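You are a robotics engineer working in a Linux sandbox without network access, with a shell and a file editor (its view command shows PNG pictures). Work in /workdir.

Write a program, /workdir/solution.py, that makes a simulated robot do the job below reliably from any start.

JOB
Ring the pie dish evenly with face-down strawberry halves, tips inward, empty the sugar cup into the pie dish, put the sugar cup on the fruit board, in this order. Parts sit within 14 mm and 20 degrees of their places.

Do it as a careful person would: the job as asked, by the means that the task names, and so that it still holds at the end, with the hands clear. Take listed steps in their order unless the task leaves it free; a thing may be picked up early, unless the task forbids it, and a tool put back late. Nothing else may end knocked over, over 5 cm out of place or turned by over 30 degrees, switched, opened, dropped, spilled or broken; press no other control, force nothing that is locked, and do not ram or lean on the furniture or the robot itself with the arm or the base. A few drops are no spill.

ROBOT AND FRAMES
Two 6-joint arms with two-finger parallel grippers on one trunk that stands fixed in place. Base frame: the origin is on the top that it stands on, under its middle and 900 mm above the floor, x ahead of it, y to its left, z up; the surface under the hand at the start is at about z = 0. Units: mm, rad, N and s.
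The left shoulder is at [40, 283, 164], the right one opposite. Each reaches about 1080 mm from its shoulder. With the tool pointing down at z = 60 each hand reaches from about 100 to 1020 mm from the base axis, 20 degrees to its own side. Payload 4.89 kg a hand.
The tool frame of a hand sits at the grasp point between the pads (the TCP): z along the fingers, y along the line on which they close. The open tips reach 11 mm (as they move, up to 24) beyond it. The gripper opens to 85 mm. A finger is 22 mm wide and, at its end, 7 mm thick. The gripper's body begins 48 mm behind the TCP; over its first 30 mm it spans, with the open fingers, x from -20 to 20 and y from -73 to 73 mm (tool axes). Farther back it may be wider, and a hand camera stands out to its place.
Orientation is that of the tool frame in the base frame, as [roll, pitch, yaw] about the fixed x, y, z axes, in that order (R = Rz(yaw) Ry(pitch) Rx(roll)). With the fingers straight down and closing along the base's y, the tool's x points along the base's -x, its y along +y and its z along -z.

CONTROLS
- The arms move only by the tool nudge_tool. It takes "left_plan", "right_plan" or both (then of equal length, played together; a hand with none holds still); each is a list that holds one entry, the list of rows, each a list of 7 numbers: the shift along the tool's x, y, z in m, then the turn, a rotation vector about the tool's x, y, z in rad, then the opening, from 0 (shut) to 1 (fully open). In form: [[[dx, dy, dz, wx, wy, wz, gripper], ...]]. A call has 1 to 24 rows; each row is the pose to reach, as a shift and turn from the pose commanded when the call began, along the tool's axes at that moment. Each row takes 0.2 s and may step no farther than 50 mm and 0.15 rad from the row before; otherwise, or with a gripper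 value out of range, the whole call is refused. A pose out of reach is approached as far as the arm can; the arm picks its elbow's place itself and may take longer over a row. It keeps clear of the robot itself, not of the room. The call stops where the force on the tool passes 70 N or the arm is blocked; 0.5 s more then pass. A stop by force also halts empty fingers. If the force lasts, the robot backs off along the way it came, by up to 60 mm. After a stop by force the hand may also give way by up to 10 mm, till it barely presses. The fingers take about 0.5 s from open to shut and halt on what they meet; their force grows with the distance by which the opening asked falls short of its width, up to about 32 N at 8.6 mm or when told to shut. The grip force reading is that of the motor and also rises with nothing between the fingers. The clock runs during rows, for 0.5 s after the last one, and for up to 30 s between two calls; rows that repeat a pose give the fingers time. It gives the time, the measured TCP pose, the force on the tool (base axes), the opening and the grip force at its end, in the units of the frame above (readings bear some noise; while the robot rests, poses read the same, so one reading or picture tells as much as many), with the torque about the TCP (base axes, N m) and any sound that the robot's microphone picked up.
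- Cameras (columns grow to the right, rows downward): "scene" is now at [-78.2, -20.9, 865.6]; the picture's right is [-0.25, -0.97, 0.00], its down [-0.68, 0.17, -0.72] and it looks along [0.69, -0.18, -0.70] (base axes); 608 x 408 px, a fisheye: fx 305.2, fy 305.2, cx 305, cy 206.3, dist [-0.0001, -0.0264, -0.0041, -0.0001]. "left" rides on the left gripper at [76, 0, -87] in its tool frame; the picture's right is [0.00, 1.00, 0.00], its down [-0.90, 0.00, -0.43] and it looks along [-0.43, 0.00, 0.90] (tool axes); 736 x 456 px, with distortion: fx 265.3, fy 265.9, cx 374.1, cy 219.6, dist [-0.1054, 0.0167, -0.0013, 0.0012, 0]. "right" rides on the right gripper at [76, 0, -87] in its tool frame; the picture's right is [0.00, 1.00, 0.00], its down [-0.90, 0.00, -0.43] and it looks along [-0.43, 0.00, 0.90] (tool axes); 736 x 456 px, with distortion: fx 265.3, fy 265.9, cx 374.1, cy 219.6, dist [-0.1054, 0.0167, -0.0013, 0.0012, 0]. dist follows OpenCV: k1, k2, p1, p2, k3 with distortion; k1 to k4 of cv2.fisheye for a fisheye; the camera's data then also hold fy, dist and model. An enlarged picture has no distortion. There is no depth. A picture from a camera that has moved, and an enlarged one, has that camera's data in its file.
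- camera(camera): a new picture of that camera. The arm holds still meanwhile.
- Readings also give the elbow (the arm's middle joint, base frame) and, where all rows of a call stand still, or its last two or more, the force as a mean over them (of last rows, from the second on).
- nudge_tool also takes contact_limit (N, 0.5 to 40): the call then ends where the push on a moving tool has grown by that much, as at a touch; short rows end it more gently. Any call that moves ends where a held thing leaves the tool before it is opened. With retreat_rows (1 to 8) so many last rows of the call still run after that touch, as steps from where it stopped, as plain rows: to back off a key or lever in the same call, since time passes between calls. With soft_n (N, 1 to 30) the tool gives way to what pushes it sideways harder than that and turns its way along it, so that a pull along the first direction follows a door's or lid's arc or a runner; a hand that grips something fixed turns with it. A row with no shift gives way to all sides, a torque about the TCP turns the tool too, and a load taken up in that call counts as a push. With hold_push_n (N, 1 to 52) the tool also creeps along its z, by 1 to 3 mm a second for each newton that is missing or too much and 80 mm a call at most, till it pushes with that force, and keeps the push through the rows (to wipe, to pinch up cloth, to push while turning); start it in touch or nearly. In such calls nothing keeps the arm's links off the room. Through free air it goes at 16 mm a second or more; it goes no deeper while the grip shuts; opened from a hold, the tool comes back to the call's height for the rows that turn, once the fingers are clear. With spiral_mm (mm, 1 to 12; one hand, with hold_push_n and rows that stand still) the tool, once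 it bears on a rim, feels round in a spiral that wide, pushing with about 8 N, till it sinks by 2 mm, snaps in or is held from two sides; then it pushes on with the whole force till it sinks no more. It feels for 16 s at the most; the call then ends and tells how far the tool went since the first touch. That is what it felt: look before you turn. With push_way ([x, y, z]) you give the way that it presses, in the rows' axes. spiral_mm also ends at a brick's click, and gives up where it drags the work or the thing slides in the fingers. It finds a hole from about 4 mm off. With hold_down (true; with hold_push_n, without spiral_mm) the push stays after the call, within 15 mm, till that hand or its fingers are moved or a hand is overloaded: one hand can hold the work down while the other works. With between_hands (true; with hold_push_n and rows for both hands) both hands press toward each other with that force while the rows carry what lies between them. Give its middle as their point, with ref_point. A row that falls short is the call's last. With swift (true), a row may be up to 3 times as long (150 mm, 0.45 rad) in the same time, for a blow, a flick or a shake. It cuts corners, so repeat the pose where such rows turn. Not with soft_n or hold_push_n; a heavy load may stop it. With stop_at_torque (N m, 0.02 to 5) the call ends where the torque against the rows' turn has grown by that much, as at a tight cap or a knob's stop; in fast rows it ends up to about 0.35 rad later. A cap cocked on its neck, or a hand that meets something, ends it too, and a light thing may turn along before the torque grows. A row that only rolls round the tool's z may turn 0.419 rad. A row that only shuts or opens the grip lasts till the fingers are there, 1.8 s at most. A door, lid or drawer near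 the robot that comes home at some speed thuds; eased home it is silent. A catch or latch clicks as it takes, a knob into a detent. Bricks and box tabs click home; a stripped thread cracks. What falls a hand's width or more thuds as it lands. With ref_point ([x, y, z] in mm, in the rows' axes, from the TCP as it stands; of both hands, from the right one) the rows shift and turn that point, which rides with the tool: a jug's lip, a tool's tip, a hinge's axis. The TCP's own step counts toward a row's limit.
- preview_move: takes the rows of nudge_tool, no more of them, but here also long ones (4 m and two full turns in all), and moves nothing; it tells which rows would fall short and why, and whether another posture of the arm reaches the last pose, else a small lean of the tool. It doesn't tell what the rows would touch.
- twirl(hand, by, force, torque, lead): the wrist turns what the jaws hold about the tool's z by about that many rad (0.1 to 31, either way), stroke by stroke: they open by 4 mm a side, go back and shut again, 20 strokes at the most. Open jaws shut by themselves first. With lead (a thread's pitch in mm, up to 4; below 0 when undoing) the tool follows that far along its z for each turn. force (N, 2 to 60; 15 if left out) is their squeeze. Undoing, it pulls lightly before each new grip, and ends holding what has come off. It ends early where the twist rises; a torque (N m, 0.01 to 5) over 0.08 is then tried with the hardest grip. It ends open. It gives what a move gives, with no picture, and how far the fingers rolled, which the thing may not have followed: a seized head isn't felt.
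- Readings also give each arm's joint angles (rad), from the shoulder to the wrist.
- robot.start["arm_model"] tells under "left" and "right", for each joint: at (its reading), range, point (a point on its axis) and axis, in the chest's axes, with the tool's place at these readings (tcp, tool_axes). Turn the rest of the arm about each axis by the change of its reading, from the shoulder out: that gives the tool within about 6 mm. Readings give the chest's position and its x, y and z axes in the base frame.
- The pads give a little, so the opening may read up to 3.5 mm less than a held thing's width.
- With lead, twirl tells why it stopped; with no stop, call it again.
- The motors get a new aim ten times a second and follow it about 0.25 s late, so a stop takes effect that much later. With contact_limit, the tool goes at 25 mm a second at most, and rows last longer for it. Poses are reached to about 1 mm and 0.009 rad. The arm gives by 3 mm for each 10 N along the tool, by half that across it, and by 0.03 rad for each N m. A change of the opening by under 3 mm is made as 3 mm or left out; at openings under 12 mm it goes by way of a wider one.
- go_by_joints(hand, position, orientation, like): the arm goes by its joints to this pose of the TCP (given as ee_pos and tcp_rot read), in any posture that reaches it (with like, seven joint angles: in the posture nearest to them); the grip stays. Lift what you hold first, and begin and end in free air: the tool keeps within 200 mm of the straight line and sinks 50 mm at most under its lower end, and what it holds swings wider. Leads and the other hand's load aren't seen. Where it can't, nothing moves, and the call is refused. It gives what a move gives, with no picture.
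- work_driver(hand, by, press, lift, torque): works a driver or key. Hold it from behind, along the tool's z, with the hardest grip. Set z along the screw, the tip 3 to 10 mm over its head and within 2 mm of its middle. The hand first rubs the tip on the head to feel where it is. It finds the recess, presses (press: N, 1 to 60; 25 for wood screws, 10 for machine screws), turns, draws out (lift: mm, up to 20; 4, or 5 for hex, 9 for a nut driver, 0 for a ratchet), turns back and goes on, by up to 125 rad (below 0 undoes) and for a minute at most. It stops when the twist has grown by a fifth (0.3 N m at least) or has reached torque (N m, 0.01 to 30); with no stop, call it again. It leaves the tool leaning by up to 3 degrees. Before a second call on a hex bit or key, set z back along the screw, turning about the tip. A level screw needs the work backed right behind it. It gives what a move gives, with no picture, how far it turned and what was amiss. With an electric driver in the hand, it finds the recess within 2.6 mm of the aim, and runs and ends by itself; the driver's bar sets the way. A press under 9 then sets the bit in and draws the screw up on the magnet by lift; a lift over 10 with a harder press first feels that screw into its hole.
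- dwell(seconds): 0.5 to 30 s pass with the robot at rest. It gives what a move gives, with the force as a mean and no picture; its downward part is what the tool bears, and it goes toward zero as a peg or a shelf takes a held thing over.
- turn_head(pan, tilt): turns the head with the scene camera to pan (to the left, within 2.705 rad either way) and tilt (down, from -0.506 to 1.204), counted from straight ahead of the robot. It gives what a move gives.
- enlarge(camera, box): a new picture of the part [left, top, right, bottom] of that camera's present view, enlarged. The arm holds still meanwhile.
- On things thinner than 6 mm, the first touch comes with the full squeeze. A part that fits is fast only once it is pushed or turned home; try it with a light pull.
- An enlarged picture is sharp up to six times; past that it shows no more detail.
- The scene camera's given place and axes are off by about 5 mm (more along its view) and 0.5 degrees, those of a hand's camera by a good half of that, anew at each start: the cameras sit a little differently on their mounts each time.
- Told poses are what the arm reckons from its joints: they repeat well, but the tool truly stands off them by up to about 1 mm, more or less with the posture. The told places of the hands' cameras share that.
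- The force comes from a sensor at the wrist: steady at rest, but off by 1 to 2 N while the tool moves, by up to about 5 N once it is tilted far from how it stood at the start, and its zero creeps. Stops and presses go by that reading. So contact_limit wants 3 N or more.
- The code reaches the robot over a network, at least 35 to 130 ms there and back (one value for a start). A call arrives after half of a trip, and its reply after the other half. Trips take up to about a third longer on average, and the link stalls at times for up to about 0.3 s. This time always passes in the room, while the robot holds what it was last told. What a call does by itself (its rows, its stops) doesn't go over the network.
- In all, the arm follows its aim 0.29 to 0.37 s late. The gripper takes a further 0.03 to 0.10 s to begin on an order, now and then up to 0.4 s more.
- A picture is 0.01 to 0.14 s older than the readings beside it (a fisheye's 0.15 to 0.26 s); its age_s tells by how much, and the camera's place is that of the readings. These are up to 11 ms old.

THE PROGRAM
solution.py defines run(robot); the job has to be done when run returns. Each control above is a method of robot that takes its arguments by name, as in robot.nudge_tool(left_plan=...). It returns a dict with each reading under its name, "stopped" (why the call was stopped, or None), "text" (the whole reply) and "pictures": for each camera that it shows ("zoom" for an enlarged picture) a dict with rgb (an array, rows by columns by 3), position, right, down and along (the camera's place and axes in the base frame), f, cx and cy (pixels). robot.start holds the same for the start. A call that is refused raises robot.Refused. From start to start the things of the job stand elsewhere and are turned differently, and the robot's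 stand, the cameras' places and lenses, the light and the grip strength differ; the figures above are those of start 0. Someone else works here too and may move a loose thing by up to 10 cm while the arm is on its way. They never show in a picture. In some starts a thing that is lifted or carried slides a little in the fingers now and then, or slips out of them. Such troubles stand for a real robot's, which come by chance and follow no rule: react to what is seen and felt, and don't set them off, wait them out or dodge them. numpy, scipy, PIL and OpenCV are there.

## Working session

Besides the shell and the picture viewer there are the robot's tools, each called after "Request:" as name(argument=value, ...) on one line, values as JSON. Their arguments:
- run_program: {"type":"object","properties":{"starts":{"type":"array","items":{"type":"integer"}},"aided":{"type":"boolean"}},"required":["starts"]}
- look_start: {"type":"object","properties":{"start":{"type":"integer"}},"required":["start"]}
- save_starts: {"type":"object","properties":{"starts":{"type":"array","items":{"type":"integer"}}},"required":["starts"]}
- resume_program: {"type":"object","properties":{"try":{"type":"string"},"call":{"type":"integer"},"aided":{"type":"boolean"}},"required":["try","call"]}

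Start 0 reads:
t: 0.0
left_ee_pos: [516.0, 218.4, 412.9]
left_tcp_rot: [-3.141, 0.0, 3.14]
left_contact_force: [0.0, 0.0, 0.0]
left_moment: [0.0, 0.0, 0.0]
left_finger_gap: 85.0
left_grasp_force: 0.0
left_joint angles: [0.143, -0.014, 0.0, 1.415, 1.401, 1.571, 0.141]
left_elbow: [53.2, 414.0, 589.1]
right_ee_pos: [529.6, -184.1, 387.2]
right_tcp_rot: [-3.142, 0.0, -3.141]
right_contact_force: [0.0, 0.0, 0.0]
right_moment: [0.0, 0.0, 0.0]
right_finger_gap: 85.0
right_grasp_force: 0.1
right_joint angles: [0.208, 0.044, 0.0, 1.424, 1.468, 1.571, 0.208]
right_elbow: [76.1, -409.0, 588.8]
chest position: [-0.1, 0.0, 163.9]
chest axes: [[1.0, -0.0002, 0.0], [0.0002, 1.0, 0.0], [0.0, 0.0, 1.0]]
head pan, tilt: [-0.25, 0.773]
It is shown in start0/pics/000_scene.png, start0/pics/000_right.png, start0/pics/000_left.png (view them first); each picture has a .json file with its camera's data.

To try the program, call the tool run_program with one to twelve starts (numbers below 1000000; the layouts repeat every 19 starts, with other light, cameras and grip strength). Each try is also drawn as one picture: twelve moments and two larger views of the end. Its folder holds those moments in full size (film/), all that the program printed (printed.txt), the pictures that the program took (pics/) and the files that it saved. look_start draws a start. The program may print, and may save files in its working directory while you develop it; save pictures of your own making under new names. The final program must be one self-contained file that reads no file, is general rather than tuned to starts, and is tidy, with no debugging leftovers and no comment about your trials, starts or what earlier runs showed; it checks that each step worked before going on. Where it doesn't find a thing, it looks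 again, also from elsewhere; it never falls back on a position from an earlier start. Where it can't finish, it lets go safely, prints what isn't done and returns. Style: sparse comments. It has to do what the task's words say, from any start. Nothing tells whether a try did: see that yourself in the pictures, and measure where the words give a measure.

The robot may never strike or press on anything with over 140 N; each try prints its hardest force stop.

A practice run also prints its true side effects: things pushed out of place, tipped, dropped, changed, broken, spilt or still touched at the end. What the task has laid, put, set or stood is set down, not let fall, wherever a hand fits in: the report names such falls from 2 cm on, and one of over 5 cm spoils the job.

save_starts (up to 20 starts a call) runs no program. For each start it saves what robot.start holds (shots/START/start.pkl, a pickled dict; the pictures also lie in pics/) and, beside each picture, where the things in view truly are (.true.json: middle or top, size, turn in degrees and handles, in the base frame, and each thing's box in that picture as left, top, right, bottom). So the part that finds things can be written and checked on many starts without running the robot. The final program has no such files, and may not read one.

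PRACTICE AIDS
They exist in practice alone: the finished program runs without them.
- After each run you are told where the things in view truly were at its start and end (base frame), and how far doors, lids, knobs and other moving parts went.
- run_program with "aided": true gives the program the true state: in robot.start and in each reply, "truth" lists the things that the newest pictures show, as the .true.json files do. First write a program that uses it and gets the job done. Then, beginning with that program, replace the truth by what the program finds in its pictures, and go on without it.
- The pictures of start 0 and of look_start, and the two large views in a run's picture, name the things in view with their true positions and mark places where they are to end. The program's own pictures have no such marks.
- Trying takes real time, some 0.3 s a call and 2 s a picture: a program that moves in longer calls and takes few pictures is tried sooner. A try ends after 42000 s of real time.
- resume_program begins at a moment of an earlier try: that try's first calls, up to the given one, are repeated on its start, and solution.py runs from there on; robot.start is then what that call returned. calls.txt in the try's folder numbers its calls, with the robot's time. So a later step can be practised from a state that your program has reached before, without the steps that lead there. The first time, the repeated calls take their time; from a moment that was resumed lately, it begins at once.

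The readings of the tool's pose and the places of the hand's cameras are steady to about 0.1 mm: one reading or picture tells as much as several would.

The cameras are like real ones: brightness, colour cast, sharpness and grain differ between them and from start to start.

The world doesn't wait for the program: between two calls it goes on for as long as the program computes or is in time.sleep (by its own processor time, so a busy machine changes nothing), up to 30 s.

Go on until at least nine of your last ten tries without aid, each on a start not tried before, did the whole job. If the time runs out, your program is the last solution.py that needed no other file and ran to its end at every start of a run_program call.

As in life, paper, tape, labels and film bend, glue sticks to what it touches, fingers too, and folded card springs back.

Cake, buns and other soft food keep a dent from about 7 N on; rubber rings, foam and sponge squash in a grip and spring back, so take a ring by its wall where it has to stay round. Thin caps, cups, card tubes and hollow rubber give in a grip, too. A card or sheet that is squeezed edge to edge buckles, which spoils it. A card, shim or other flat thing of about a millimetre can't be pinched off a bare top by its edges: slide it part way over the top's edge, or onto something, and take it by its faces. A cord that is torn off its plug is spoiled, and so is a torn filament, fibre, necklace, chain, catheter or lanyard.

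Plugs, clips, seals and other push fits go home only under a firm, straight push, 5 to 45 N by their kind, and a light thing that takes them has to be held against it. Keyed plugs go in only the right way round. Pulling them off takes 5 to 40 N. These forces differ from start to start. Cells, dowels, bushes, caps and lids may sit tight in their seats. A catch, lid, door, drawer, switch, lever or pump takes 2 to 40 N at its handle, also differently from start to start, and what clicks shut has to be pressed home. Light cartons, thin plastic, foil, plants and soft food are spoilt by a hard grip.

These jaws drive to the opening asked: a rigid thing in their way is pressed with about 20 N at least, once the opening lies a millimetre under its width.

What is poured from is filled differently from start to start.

```bash
cd /workdir; ls -laR . | head -50; cat start0/pics/*.json; nproc; python3 -c "import cv2, scipy, numpy; print(cv2.__version__, scipy.__version__, numpy.__version__)"; pip list 2>/dev/null
```

```text
.:
total 16
drwxr-xr-x  4 agent agent 4096 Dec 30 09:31 .
drwxr-xr-x 22 root  root  4096 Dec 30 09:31 ..
drwxr-xr-x  2 agent agent 4096 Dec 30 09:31 pics
drwxr-xr-x  3 agent agent 4096 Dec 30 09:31 start0

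./pics:
total 8
drwxr-xr-x 2 agent agent 4096 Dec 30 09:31 .
drwxr-xr-x 4 agent agent 4096 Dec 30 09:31 ..

./start0:
total 12
drwxr-xr-x 3 agent agent 4096 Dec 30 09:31 .
drwxr-xr-x 4 agent agent 4096 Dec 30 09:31 ..
drwxr-xr-x 2 agent agent 4096 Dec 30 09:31 pics

./start0/pics:
total 1212
drwxr-xr-x 2 agent agent   4096 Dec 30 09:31 .
drwxr-xr-x 3 agent agent   4096 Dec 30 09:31 ..
-rw-r--r-- 1 agent agent    273 Jan  1  1970 000_left.json
-rw-r--r-- 1 agent agent 510520 Jan  1  1970 000_left.png
-rw-r--r-- 1 agent agent    273 Jan  1  1970 000_right.json
-rw-r--r-- 1 agent agent 387707 Jan  1  1970 000_right.png
-rw-r--r-- 1 agent agent    273 Jan  1  1970 000_scene.json
-rw-r--r-- 1 agent agent 316390 Jan  1  1970 000_scene.png
{"position": [439.7, 218.6, 499.7], "right": [0.0032, 1.0, -0.0013], "down": [0.9027, -0.0024, 0.4305], "along": [0.4304, -0.0026, -0.9027], "f": 265.3, "cx": 374.1, "cy": 219.6, "fy": 265.9, "dist": [-0.1054, 0.0167, -0.0013, 0.0012, 0], "model": "radial", "age_s": 0.111}{"position": [453.2, -183.5, 473.6], "right": [0.001, 1.0, -0.0004], "down": [0.9024, -0.0007, 0.4309], "along": [0.4309, -0.0008, -0.9024], "f": 265.3, "cx": 374.1, "cy": 219.6, "fy": 265.9, "dist": [-0.1054, 0.0167, -0.0013, 0.0012, 0], "model": "radial", "age_s": 0.134}{"position": [-78.2, -20.9, 865.6], "right": [-0.2479, -0.9688, 0.0], "down": [-0.6761, 0.173, -0.7162], "along": [0.6938, -0.1775, -0.6979], "f": 305.2, "cx": 305.0, "cy": 206.3, "fy": 305.2, "dist": [-0.0001, -0.0264, -0.0041, -0.0001], "model": "fisheye", "age_s": 0.24}2
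4.12.0 1.16.1 2.3.5
```

View /workdir/start0/pics/000_scene.png

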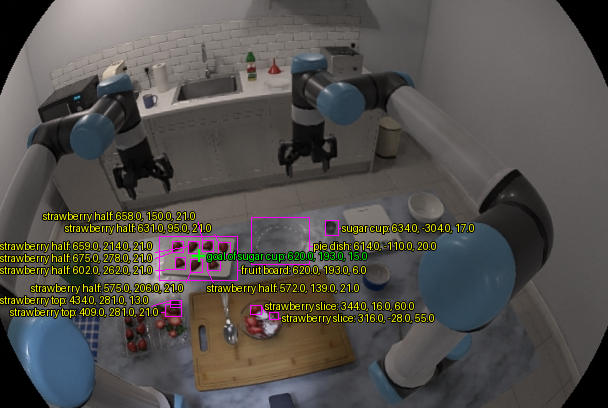

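View /workdir/start0/pics/000_right.png

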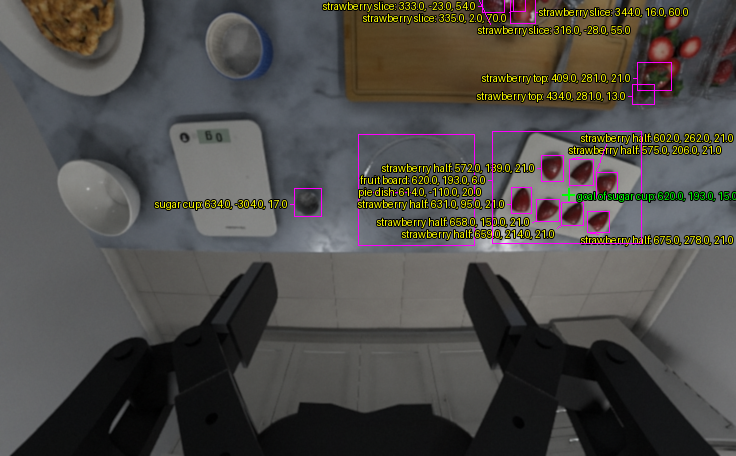

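View /workdir/start0/pics/000_left.png

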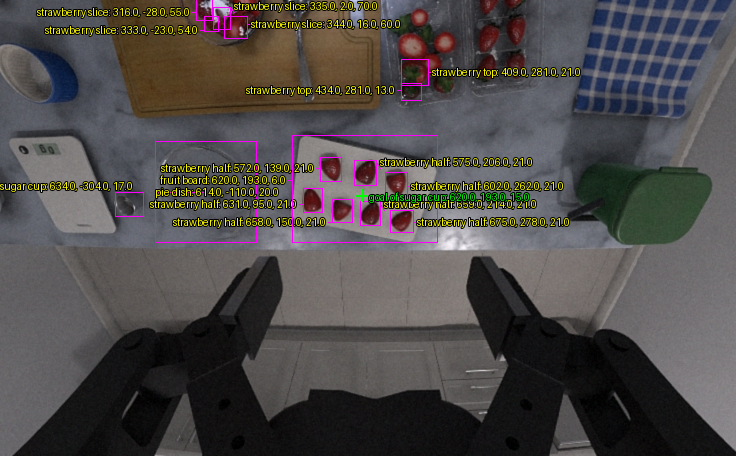

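Request:
save_starts(starts=[0,1,2,3,4,5,6,7,8,9,10,11,12,13,14,15,16,17,18])

```text
shots/0: start.pkl, pics/000_scene.true.json, pics/000_right.true.json, pics/000_left.true.json
shots/1: start.pkl, pics/000_scene.true.json, pics/000_right.true.json, pics/000_left.true.json
shots/2: start.pkl, pics/000_scene.true.json, pics/000_right.true.json, pics/000_left.true.json
shots/3: start.pkl, pics/000_scene.true.json, pics/000_right.true.json, pics/000_left.true.json
shots/4: start.pkl, pics/000_scene.true.json, pics/000_right.true.json, pics/000_left.true.json
shots/5: start.pkl, pics/000_scene.true.json, pics/000_right.true.json, pics/000_left.true.json
shots/6: start.pkl, pics/000_scene.true.json, pics/000_right.true.json, pics/000_left.true.json
shots/7: start.pkl, pics/000_scene.true.json, pics/000_right.true.json, pics/000_left.true.json
shots/8: start.pkl, pics/000_scene.true.json, pics/000_right.true.json, pics/000_left.true.json
shots/9: start.pkl, pics/000_scene.true.json, pics/000_right.true.json, pics/000_left.true.json
shots/10: start.pkl, pics/000_scene.true.json, pics/000_right.true.json, pics/000_left.true.json
shots/11: start.pkl, pics/000_scene.true.json, pics/000_right.true.json, pics/000_left.true.json
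shots/12: start.pkl, pics/000_scene.true.json, pics/000_right.true.json, pics/000_left.true.json
shots/13: start.pkl, pics/000_scene.true.json, pics/000_right.true.json, pics/000_left.true.json
shots/14: start.pkl, pics/000_scene.true.json, pics/000_right.true.json, pics/000_left.true.json
shots/15: start.pkl, pics/000_scene.true.json, pics/000_right.true.json, pics/000_left.true.json
shots/16: start.pkl, pics/000_scene.true.json, pics/000_right.true.json, pics/000_left.true.json
shots/17: start.pkl, pics/000_scene.true.json, pics/000_right.true.json, pics/000_left.true.json
shots/18: start.pkl, pics/000_scene.true.json, pics/000_right.true.json, pics/000_left.true.json
```

Request:
look_start(start=1)

```text
t: 0.0
left_ee_pos: [501.8, 250.9, 318.6]
left_tcp_rot: [3.142, 0.0, -3.142]
left_contact_force: [0.0, 0.0, 0.0]
left_moment: [0.0, 0.0, 0.0]
left_finger_gap: 85.2
left_grasp_force: 0.1
left_joint angles: [0.079, -0.089, 0.0, 1.728, 1.637, 1.571, 0.079]
left_elbow: [21.9, 415.8, 587.0]
right_ee_pos: [518.5, -214.5, 340.0]
right_tcp_rot: [3.14, 0.003, 3.14]
right_contact_force: [0.0, 0.0, 0.0]
right_moment: [0.0, 0.0, 0.0]
right_finger_gap: 85.2
right_grasp_force: 0.1
right_joint angles: [0.152, -0.021, 0.0, 1.609, 1.593, 1.571, 0.152]
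right_elbow: [50.1, -414.0, 589.0]
chest position: [-0.0, 0.2, 164.2]
chest axes: [[1.0, -0.0002, 0.0], [0.0002, 1.0, 0.0], [0.0, 0.0, 1.0]]
head pan, tilt: [0.185, 0.424]
pictures: runs/002_start1/pics/000_scene.png, runs/002_start1/pics/000_right.png, runs/002_start1/pics/000_left.png
```

```bash
cd /workdir; ls shots/0 shots/0/pics; cat shots/0/pics/000_left.true.json; echo; python3 -c "
import pickle
d=pickle.load(open('shots/0/start.pkl','rb'))
for k,v in d.items():
    if k=='pictures':
        for c,p in v.items(): print(c,{a:(b if a!='rgb' else b.shape) for a,b in p.items()})
    else: print(k,':',v)
"
```

```text
shots/0:
pics
start.pkl

shots/0/pics:
000_left.json
000_left.png
000_left.true.json
000_right.json
000_right.png
000_right.true.json
000_scene.json
000_scene.png
000_scene.true.json
{"time_s": 0.0, "things": [{"name": "pie dish", "centre": [614.0, -110.0, 20.0], "size": [202.0, 202.0, 40.0], "yaw": -84.0, "tilt": 0, "foot_top_z": [0.0, 40.0], "box": [155, 141, 256, 242]}, {"name": "strawberry half", "centre": [631.0, 95.0, 21.0], "size": [38.0, 43.0, 18.0], "yaw": 94.0, "tilt": 0, "foot_top_z": [12.0, 30.0], "box": [303, 188, 322, 212]}, {"name": "strawberry half", "centre": [658.0, 150.0, 21.0], "size": [38.0, 43.0, 18.0], "yaw": -115.0, "tilt": 0, "foot_top_z": [12.0, 30.0], "box": [332, 199, 352, 222]}, {"name": "strawberry half", "centre": [659.0, 214.0, 21.0], "size": [38.0, 43.0, 18.0], "yaw": 70.0, "tilt": 0, "foot_top_z": [12.0, 30.0], "box": [360, 201, 380, 225]}, {"name": "strawberry half", "centre": [675.0, 278.0, 21.0], "size": [38.0, 43.0, 18.0], "yaw": 51.0, "tilt": 0, "foot_top_z": [12.0, 30.0], "box": [390, 210, 413, 232]}, {"name": "strawberry half", "centre": [572.0, 139.0, 21.0], "size": [38.0, 43.0, 18.0], "yaw": -75.0, "tilt": 0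, "foot_top_z": [12.0, 30.0], "box": [320, 157, 341, 181]}, {"name": "strawberry half", "centre": [575.0, 206.0, 21.0], "size": [38.0, 43.0, 18.0], "yaw": 62.0, "tilt": 0, "foot_top_z": [12.0, 30.0], "box": [354, 160, 376, 185]}, {"name": "strawberry half", "centre": [602.0, 262.0, 21.0], "size": [38.0, 43.0, 18.0], "yaw": -77.0, "tilt": 0, "foot_top_z": [12.0, 30.0], "box": [385, 172, 407, 196]}, {"name": "sugar cup", "centre": [634.0, -304.0, 17.0], "size": [46.0, 45.0, 34.0], "yaw": -21.0, "tilt": 0, "foot_top_z": [0.0, 34.0], "box": [115, 192, 143, 216]}, {"name": "fruit board", "centre": [620.0, 193.0, 6.0], "size": [260.0, 170.0, 12.0], "yaw": 77.0, "tilt": 0, "foot_top_z": [0.0, 12.0], "box": [292, 135, 437, 242]}, {"name": "strawberry top", "centre": [409.0, 281.0, 21.0], "size": [47.0, 35.0, 21.0], "yaw": -116.0, "tilt": 36, "foot_top_z": [-3.0, 46.0], "box": [401, 59, 428, 85]}, {"name": "strawberry top", "centre": [434.0, 281.0, 13.0], "size": [33.0, 30.0, 14.0], "yaw": -98.0, "tilt": 16, "foot_top_z": [2.0, 24.0], "box": [401, 83, 421, 100]}, {"name": "strawberry slice", "centre": [335.0, 2.0, 70.0], "size": [14.0, 23.0, 5.0], "yaw": -155.0, "tilt": 90, "foot_top_z": [62.0, 78.0], "box": [213, 7, 230, 29]}, {"name": "strawberry slice", "centre": [333.0, -23.0, 54.0], "size": [27.0, 25.0, 9.0], "yaw": -47.0, "tilt": 30, "foot_top_z": [43.0, 65.0], "box": [204, 16, 218, 31]}, {"name": "strawberry slice", "centre": [344.0, 16.0, 60.0], "size": [29.0, 26.0, 6.0], "yaw": 86.0, "tilt": 1, "foot_top_z": [57.0, 63.0], "box": [224, 16, 247, 38]}, {"name": "strawberry slice", "centre": [316.0, -28.0, 55.0], "size": [29.0, 26.0, 9.0], "yaw": -32.0, "tilt": 23, "foot_top_z": [44.0, 66.0], "box": [196, -1, 212, 20]}]}
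stopped : None
text : t: 0.0
left_ee_pos: [516.0, 218.4, 412.9]
left_tcp_rot: [-3.141, 0.0, 3.14]
left_contact_force: [0.0, 0.0, 0.0]
left_moment: [0.0, 0.0, 0.0]
left_finger_gap: 85.0
left_grasp_force: 0.0
left_joint angles: [0.143, -0.014, 0.0, 1.415, 1.401, 1.571, 0.141]
left_elbow: [53.2, 414.0, 589.1]
right_ee_pos: [529.6, -184.1, 387.2]
right_tcp_rot: [-3.142, 0.0, -3.141]
right_contact_force: [0.0, 0.0, 0.0]
right_moment: [0.0, 0.0, 0.0]
right_finger_gap: 85.0
right_grasp_force: 0.1
right_joint angles: [0.208, 0.044, 0.0, 1.424, 1.468, 1.571, 0.208]
right_elbow: [76.1, -409.0, 588.8]
chest position: [-0.1, 0.0, 163.9]
chest axes: [[1.0, -0.0002, 0.0], [0.0002, 1.0, 0.0], [0.0, 0.0, 1.0]]
head pan, tilt: [-0.25, 0.773]
t : 0.0
left_ee_pos : [516.0, 218.4, 412.9]
left_tcp_rot : [-3.141, 0.0, 3.14]
left_contact_force : [0.0, 0.0, 0.0]
left_moment : [0.0, 0.0, 0.0]
left_finger_gap : 85.0
left_grasp_force : 0.0
left_joint angles : [0.143, -0.014, 0.0, 1.415, 1.401, 1.571, 0.141]
left_elbow : [53.2, 414.0, 589.1]
right_ee_pos : [529.6, -184.1, 387.2]
right_tcp_rot : [-3.142, 0.0, -3.141]
right_contact_force : [0.0, 0.0, 0.0]
right_moment : [0.0, 0.0, 0.0]
right_finger_gap : 85.0
right_grasp_force : 0.1
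right_joint angles : [0.208, 0.044, 0.0, 1.424, 1.468, 1.571, 0.208]
right_elbow : [76.1, -409.0, 588.8]
chest position : [-0.1, 0.0, 163.9]
chest axes : [[1.0, -0.0002, 0.0], [0.0002, 1.0, 0.0], [0.0, 0.0, 1.0]]
head pan, tilt : [-0.25, 0.773]
scene {'position': array([-78.2, -20.9, 865.6]), 'right': array([-0.2479, -0.9688,  0.    ]), 'down': array([-0.6761,  0.173 , -0.7162]), 'along': array([ 0.6938, -0.1775, -0.6979]), 'f': 305.2, 'cx': 305.0, 'cy': 206.3, 'fy': 305.2, 'dist': array([-0.0001, -0.0264, -0.0041, -0.0001]), 'model': 'fisheye', 'age_s': 0.24, 'rgb': (408, 608, 3)}
right {'position': array([ 453.2, -183.5,  473.6]), 'right': array([ 1.e-03,  1.e+00, -4.e-04]), 'down': array([ 9.024e-01, -7.000e-04,  4.309e-01]), 'along': array([ 4.309e-01, -8.000e-04, -9.024e-01]), 'f': 265.3, 'cx': 374.1, 'cy': 219.6, 'fy': 265.9, 'dist': array([-0.1054,  0.0167, -0.0013,  0.0012,  0.    ]), 'model': 'radial', 'age_s': 0.134, 'rgb': (456, 736, 3)}
left {'position': array([439.7, 218.6, 499.7]), 'right': array([ 0.0032,  1.    , -0.0013]), 'down': array([ 0.9027, -0.0024,  0.4305]), 'along': array([ 0.4304, -0.0026, -0.9027]), 'f': 265.3, 'cx': 374.1, 'cy': 219.6, 'fy': 265.9, 'dist': array([-0.1054,  0.0167, -0.0013,  0.0012,  0.    ]), 'model': 'radial', 'age_s': 0.111, 'rgb': (456, 736, 3)}
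arm_model : {'left': {'at': [0.14364, -0.01449, 0.0, 1.41599, 1.4015, 1.5701, 0.14172], 'range': [[-2.96706, 2.96706], [-1.65806, 1.95477], [0.0, 0.0], [0.03491, 2.86234], [-1.15192, 4.76475], [-2.96706, 2.96706], [-3.05433, 3.05433]], 'point': [[60.0, 420.0, 0.0], [40.3, 283.4, 0.0], [40.3, 283.4, 0.0], [52.9, 414.0, 425.0], [435.3, 358.7, 491.1], [417.1, 233.0, 491.1], [516.1, 218.6, 391.1]], 'axis': [[0.0, 0.0, -1.0], [0.1431, 0.9897, 0.0], [0.0, 0.0, 0.0], [0.1431, 0.9897, 0.0], [-0.1431, -0.9897, 0.0], [0.9897, -0.1431, 0.0002], [-0.0001, 0.0007, 1.0]], 'slides': [False, False, False, False, False, False, False], 'tcp': [516.1, 218.5, 249.1], 'tool_axes': [[-1.0, 0.0019, -0.0001], [0.0019, 1.0, -0.0007], [0.0001, -0.0007, -1.0]]}, 'right': {'at': [0.20769, 0.04311, 0.0, 1.42384, 1.46747, 1.57062, 0.20769], 'range': [[-2.96706, 2.96706], [-1.65806, 1.95477], [0.0, 0.0], [0.03491, 2.86234], [-1.15192, 4.76475], [-2.96706, 2.96706], [-3.05433, 3.05433]], 'point': [[60.0, -420.0, 0.0], [31.5, -285.0, 0.0], [31.5, -285.0, 0.0], [76.5, -409.4, 424.6], [458.0, -329.0, 465.3], [431.8, -204.7, 465.3], [529.7, -184.1, 365.3]], 'axis': [[0.0, 0.0, 1.0], [-0.2062, 0.9785, 0.0], [0.0, 0.0, 0.0], [-0.2062, 0.9785, 0.0], [0.2062, -0.9785, 0.0], [-0.9785, -0.2062, -0.0005], [0.0004, 0.0003, -1.0]], 'slides': [False, False, False, False, False, False, False], 'tcp': [529.8, -184.0, 223.3], 'tool_axes': [[-1.0, 0.0, -0.0004], [0.0, 1.0, 0.0003], [0.0004, 0.0003, -1.0]]}}
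```

View /workdir/runs/002_start1/pics/000_scene.png

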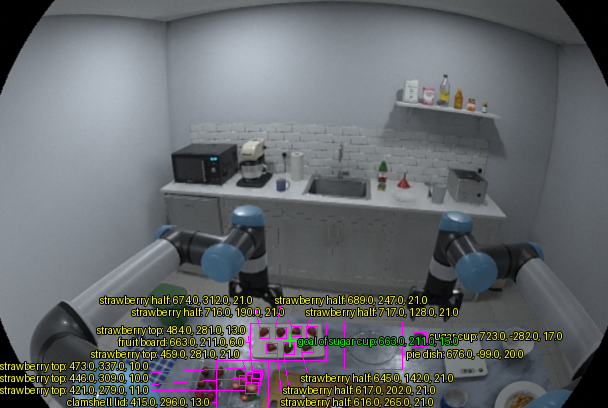

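View /workdir/runs/002_start1/pics/000_left.png

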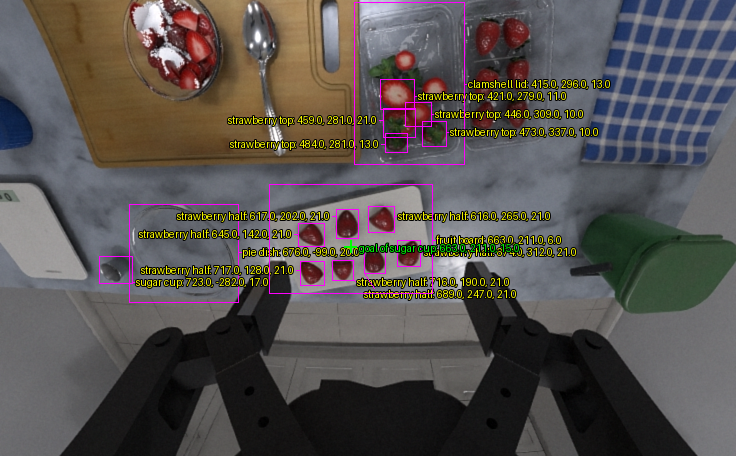

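```bash
cd /workdir; cat > tab.py <<'E'
import json,glob,pickle
for s in range(19):
    th={}
    for c in ['scene','left','right']:
        for t in json.load(open(f'shots/{s}/pics/000_{c}.true.json'))['things']:
            th[(t['name'],tuple(t['centre']))]=t
    d=pickle.load(open(f'shots/{s}/start.pkl','rb'))
    print('---',s,d['left_ee_pos'],d['right_ee_pos'],d['head pan, tilt'])
    for k,t in th.items():
        if t['name'] in('pie dish','sugar cup','fruit board'): print('  ',t['name'],t['centre'],t['size'],t['yaw'],t['foot_top_z'],{a:b for a,b in t.items() if a not in('name','centre','size','yaw','tilt','foot_top_z','box')})
    h=[t for t in th.values() if t['name']=='strawberry half']
    print('   halves',len(h),set(tuple(t['size']) for t in h),[(int(t['yaw']),t['tilt']) for t in h])
    print('   others',set(t['name'] for t in th.values())-{'pie dish','sugar cup','fruit board','strawberry half'})
E
python3 tab.py
python3 -c "
import cv2,numpy as np
ims=[cv2.imread(f'shots/{s}/pics/000_right.png')[:330] for s in range(19)]
ims.append(ims[0]*0)
for k in range(2):
    a=ims[k*10:k*10+10]
    cv2.imwrite(f'pics/m{k}.png',np.vstack([np.hstack(a[i*2:i*2+2]) for i in range(5)]))
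"
```

```text
--- 0 [516.0, 218.4, 412.9] [529.6, -184.1, 387.2] [-0.25, 0.773]
   pie dish [614.0, -110.0, 20.0] [202.0, 202.0, 40.0] -84.0 [0.0, 40.0] {}
   sugar cup [634.0, -304.0, 17.0] [46.0, 45.0, 34.0] -21.0 [0.0, 34.0] {}
   fruit board [620.0, 193.0, 6.0] [260.0, 170.0, 12.0] 77.0 [0.0, 12.0] {}
   halves 7 {(38.0, 43.0, 18.0)} [(94, 0), (-115, 0), (70, 0), (51, 0), (-75, 0), (62, 0), (-77, 0)]
   others {'strawberry slice', 'strawberry top'}
--- 1 [501.8, 250.9, 318.6] [518.5, -214.5, 340.0] [0.185, 0.424]
   pie dish [676.0, -99.0, 20.0] [202.0, 202.0, 40.0] -94.0 [0.0, 40.0] {}
   sugar cup [723.0, -282.0, 17.0] [46.0, 45.0, 34.0] -25.0 [0.0, 34.0] {}
   fruit board [663.0, 211.0, 6.0] [260.0, 170.0, 12.0] 103.0 [0.0, 12.0] {}
   halves 7 {(38.0, 43.0, 18.0)} [(120, 0), (-89, 0), (97, 0), (78, 0), (-49, 0), (88, 0), (-50, 0)]
   others {'clamshell lid', 'strawberry top'}
--- 2 [502.2, 250.6, 342.9] [531.7, -178.8, 314.8] [-0.251, 1.201]
   pie dish [670.0, -65.0, 20.0] [202.0, 202.0, 40.0] 147.0 [0.0, 40.0] {}
   sugar cup [629.0, -306.0, 17.0] [46.0, 45.0, 34.0] 166.0 [0.0, 34.0] {}
   fruit board [661.0, 255.0, 6.0] [260.0, 170.0, 12.0] -87.0 [0.0, 12.0] {}
   halves 7 {(38.0, 43.0, 18.0)} [(-70, 0), (81, 0), (-94, 0), (-113, 0), (121, 0), (-102, 0), (119, 0)]
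   others {'strawberry slice'}
--- 3 [585.1, 170.6, 308.5] [493.3, -267.1, 341.0] [-0.103, 1.169]
   pie dish [691.0, -140.0, 20.0] [202.0, 202.0, 40.0] -119.0 [0.0, 40.0] {}
   sugar cup [676.0, -336.0, 17.0] [46.0, 45.0, 34.0] -175.0 [0.0, 34.0] {}
   fruit board [642.0, 181.0, 6.0] [260.0, 170.0, 12.0] -81.0 [0.0, 12.0] {}
   halves 7 {(38.0, 43.0, 18.0)} [(-64, 0), (87, 0), (-87, 0), (-106, 0), (127, 0), (-96, 0), (126, 0)]
   others {'strawberry slice', 'strawberry top'}
--- 4 [551.7, 104.3, 310.2] [596.9, -505.0, 318.8] [-0.049, 1.087]
   pie dish [656.0, -333.0, 20.0] [202.0, 202.0, 40.0] 87.0 [0.0, 40.0] {}
   sugar cup [631.0, -503.0, 17.0] [46.0, 45.0, 34.0] 151.0 [0.0, 34.0] {}
   fruit board [655.0, -43.0, 6.0] [260.0, 170.0, 12.0] 102.0 [0.0, 12.0] {}
   halves 7 {(38.0, 43.0, 18.0)} [(119, 0), (-90, 0), (95, 0), (77, 0), (-50, 0), (87, 0), (-51, 0)]
   others {'clamshell lid', 'strawberry top'}
--- 5 [578.6, 204.6, 320.6] [537.1, -262.8, 334.5] [-0.024, 0.777]
   pie dish [634.0, -135.0, 20.0] [202.0, 202.0, 40.0] -57.0 [0.0, 40.0] {}
   sugar cup [551.0, -323.0, 17.0] [46.0, 45.0, 34.0] 100.0 [0.0, 34.0] {}
   fruit board [635.0, 183.0, 6.0] [260.0, 170.0, 12.0] 96.0 [0.0, 12.0] {}
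   halves 7 {(38.0, 43.0, 18.0)} [(114, 0), (-96, 0), (90, 0), (71, 0), (-56, 0), (81, 0), (-57, 0)]
   others {'sugar dish', 'strawberry top'}
--- 6 [546.9, 125.3, 340.1] [487.9, -276.4, 333.8] [-0.066, 0.461]
   pie dish [658.0, -254.0, 20.0] [202.0, 202.0, 40.0] -74.0 [0.0, 40.0] {}
   sugar cup [634.0, -477.0, 17.0] [46.0, 45.0, 34.0] -141.0 [0.0, 34.0] {}
   fruit board [653.0, 38.0, 6.0] [260.0, 170.0, 12.0] 90.0 [0.0, 12.0] {}
   halves 7 {(38.0, 43.0, 18.0)} [(108, 0), (-102, 0), (84, 0), (65, 0), (-62, 0), (76, 0), (-63, 0)]
   others {'strawberry slice'}
--- 7 [511.3, 231.5, 371.2] [524.4, -198.8, 324.4] [0.309, 0.902]
   pie dish [645.0, -116.0, 20.0] [202.0, 202.0, 40.0] 24.0 [0.0, 40.0] {}
   sugar cup [555.0, -313.0, 17.0] [46.0, 45.0, 34.0] -112.0 [0.0, 34.0] {}
   fruit board [612.0, 265.0, 6.0] [260.0, 170.0, 12.0] 81.0 [0.0, 12.0] {}
   halves 7 {(38.0, 43.0, 18.0)} [(98, 0), (-111, 0), (75, 0), (56, 0), (-71, 0), (66, 0), (-72, 0)]
   others {'strawberry slice', 'strawberry top'}
--- 8 [536.6, 316.4, 406.9] [508.8, -236.8, 392.9] [-0.131, 1.021]
   pie dish [663.0, -99.0, 20.0] [202.0, 202.0, 40.0] 84.0 [0.0, 40.0] {}
   sugar cup [623.0, -281.0, 17.0] [46.0, 45.0, 34.0] -47.0 [0.0, 34.0] {}
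   fruit board [676.0, 187.0, 6.0] [260.0, 170.0, 12.0] 67.0 [0.0, 12.0] {}
   halves 7 {(38.0, 43.0, 18.0)} [(84, 0), (-125, 0), (60, 0), (41, 0), (-85, 0), (52, 0), (-87, 0)]
   others {'strawberry slice', 'strawberry', 'strawberry top'}
--- 9 [518.3, 213.7, 333.1] [516.8, -218.5, 321.0] [-0.185, 0.586]
   pie dish [668.0, -72.0, 20.0] [202.0, 202.0, 40.0] -89.0 [0.0, 40.0] {}
   sugar cup [624.0, -265.0, 17.0] [46.0, 45.0, 34.0] -41.0 [0.0, 34.0] {}
   fruit board [662.0, 206.0, 6.0] [260.0, 170.0, 12.0] 69.0 [0.0, 12.0] {}
   halves 7 {(38.0, 43.0, 18.0)} [(86, 0), (-123, 0), (62, 0), (43, 0), (-83, 0), (54, 0), (-85, 0)]
   others {'strawberry slice', 'sugar dish', 'tablespoon', 'strawberry top'}
--- 10 [532.1, 178.0, 308.6] [494.6, -265.2, 382.7] [-0.297, 1.201]
   pie dish [675.0, -209.0, 20.0] [202.0, 202.0, 40.0] -95.0 [0.0, 40.0] {}
   sugar cup [657.0, -377.0, 17.0] [46.0, 45.0, 34.0] 128.0 [0.0, 34.0] {}
   fruit board [654.0, 72.0, 6.0] [260.0, 170.0, 12.0] 87.0 [0.0, 12.0] {}
   halves 7 {(38.0, 43.0, 18.0)} [(104, 0), (-105, 0), (81, 0), (62, 0), (-65, 0), (72, 0), (-66, 0)]
   others {'clamshell lid', 'strawberry top'}
--- 11 [556.2, 282.3, 377.6] [531.5, -179.3, 343.1] [0.534, 0.843]
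   pie dish [675.0, -81.0, 20.0] [202.0, 202.0, 40.0] 88.0 [0.0, 40.0] {}
   sugar cup [550.0, -236.0, 17.0] [46.0, 45.0, 34.0] 117.0 [0.0, 34.0] {}
   fruit board [660.0, 189.0, 6.0] [260.0, 170.0, 12.0] 74.0 [0.0, 12.0] {}
   halves 7 {(38.0, 43.0, 18.0)} [(91, 0), (-118, 0), (68, 0), (49, 0), (-78, 0), (59, 0), (-79, 0)]
   others {'strawberry slice', 'sugar dish', 'strawberry top'}
--- 12 [536.1, 165.7, 351.9] [608.6, -292.1, 313.6] [0.225, 1.028]
   pie dish [657.0, -204.0, 20.0] [202.0, 202.0, 40.0] -108.0 [0.0, 40.0] {}
   sugar cup [616.0, -376.0, 17.0] [46.0, 45.0, 34.0] -10.0 [0.0, 34.0] {}
   fruit board [655.0, 181.0, 6.0] [260.0, 170.0, 12.0] 88.0 [0.0, 12.0] {}
   halves 7 {(38.0, 43.0, 18.0)} [(105, 0), (-104, 0), (81, 0), (63, 0), (-64, 0), (73, 0), (-65, 0)]
   others {'clamshell lid', 'strawberry top'}
--- 13 [495.2, 263.9, 414.2] [535.5, -165.7, 354.2] [0.253, 1.11]
   pie dish [667.0, -147.0, 20.0] [202.0, 202.0, 40.0] 4.0 [0.0, 40.0] {}
   sugar cup [607.0, -356.0, 17.0] [46.0, 45.0, 34.0] 125.0 [0.0, 34.0] {}
   fruit board [674.0, 235.0, 6.0] [260.0, 170.0, 12.0] 89.0 [0.0, 12.0] {}
   halves 7 {(38.0, 43.0, 18.0)} [(106, 0), (-103, 0), (82, 0), (63, 0), (-63, 0), (74, 0), (-65, 0)]
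   others {'strawberry slice'}
--- 14 [583.7, 179.5, 339.2] [536.5, -286.1, 339.5] [0.328, 0.887]
   pie dish [655.0, -242.0, 20.0] [202.0, 202.0, 40.0] -89.0 [0.0, 40.0] {}
   sugar cup [551.0, -416.0, 17.0] [46.0, 45.0, 34.0] -169.0 [0.0, 34.0] {}
   fruit board [664.0, 117.0, 6.0] [260.0, 170.0, 12.0] 71.0 [0.0, 12.0] {}
   halves 7 {(38.0, 43.0, 18.0)} [(88, 0), (-121, 0), (65, 0), (46, 0), (-81, 0), (56, 0), (-82, 0)]
   others {'strawberry slice', 'strawberry top'}
--- 15 [551.1, 105.5, 327.6] [508.5, -306.0, 362.0] [-0.346, 0.988]
   pie dish [643.0, -218.0, 20.0] [202.0, 202.0, 40.0] -95.0 [0.0, 40.0] {}
   sugar cup [684.0, -388.0, 17.0] [46.0, 45.0, 34.0] -163.0 [0.0, 34.0] {}
   fruit board [684.0, 60.0, 6.0] [260.0, 170.0, 12.0] 100.0 [0.0, 12.0] {}
   halves 7 {(38.0, 43.0, 18.0)} [(117, 0), (-92, 0), (94, 0), (75, 0), (-52, 0), (85, 0), (-53, 0)]
   others {'clamshell lid', 'strawberry top'}
--- 16 [536.1, 164.7, 386.6] [545.4, -292.1, 315.0] [-0.002, 1.169]
   pie dish [668.0, -215.0, 20.0] [202.0, 202.0, 40.0] -165.0 [0.0, 40.0] {}
   sugar cup [688.0, -430.0, 17.0] [46.0, 45.0, 34.0] -7.0 [0.0, 34.0] {}
   fruit board [640.0, 100.0, 6.0] [260.0, 170.0, 12.0] -89.0 [0.0, 12.0] {}
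   halves 7 {(38.0, 43.0, 18.0)} [(-72, 0), (79, 0), (-96, 0), (-115, 0), (119, 0), (-104, 0), (117, 0)]
   others {'strawberry slice'}
--- 17 [502.0, 250.9, 348.4] [533.3, -173.9, 372.6] [0.328, 0.841]
   pie dish [633.0, -82.0, 20.0] [202.0, 202.0, 40.0] -90.0 [0.0, 40.0] {}
   sugar cup [674.0, -238.0, 17.0] [46.0, 45.0, 34.0] -77.0 [0.0, 34.0] {}
   fruit board [678.0, 188.0, 6.0] [260.0, 170.0, 12.0] 99.0 [0.0, 12.0] {}
   halves 7 {(38.0, 43.0, 18.0)} [(116, 0), (-93, 0), (93, 0), (74, 0), (-53, 0), (84, 0), (-54, 0)]
   others {'strawberry slice', 'tablespoon', 'strawberry top'}
--- 18 [547.9, 254.4, 312.1] [559.9, -230.6, 338.5] [-0.302, 1.112]
   pie dish [649.0, -102.0, 20.0] [202.0, 202.0, 40.0] 85.0 [0.0, 40.0] {}
   sugar cup [675.0, -351.0, 17.0] [46.0, 45.0, 34.0] 83.0 [0.0, 34.0] {}
   fruit board [659.0, 216.0, 6.0] [260.0, 170.0, 12.0] 83.0 [0.0, 12.0] {}
   halves 7 {(38.0, 43.0, 18.0)} [(100, 0), (-109, 0), (76, 0), (57, 0), (-69, 0), (68, 0), (-71, 0)]
   others {'clamshell lid', 'strawberry top'}
```

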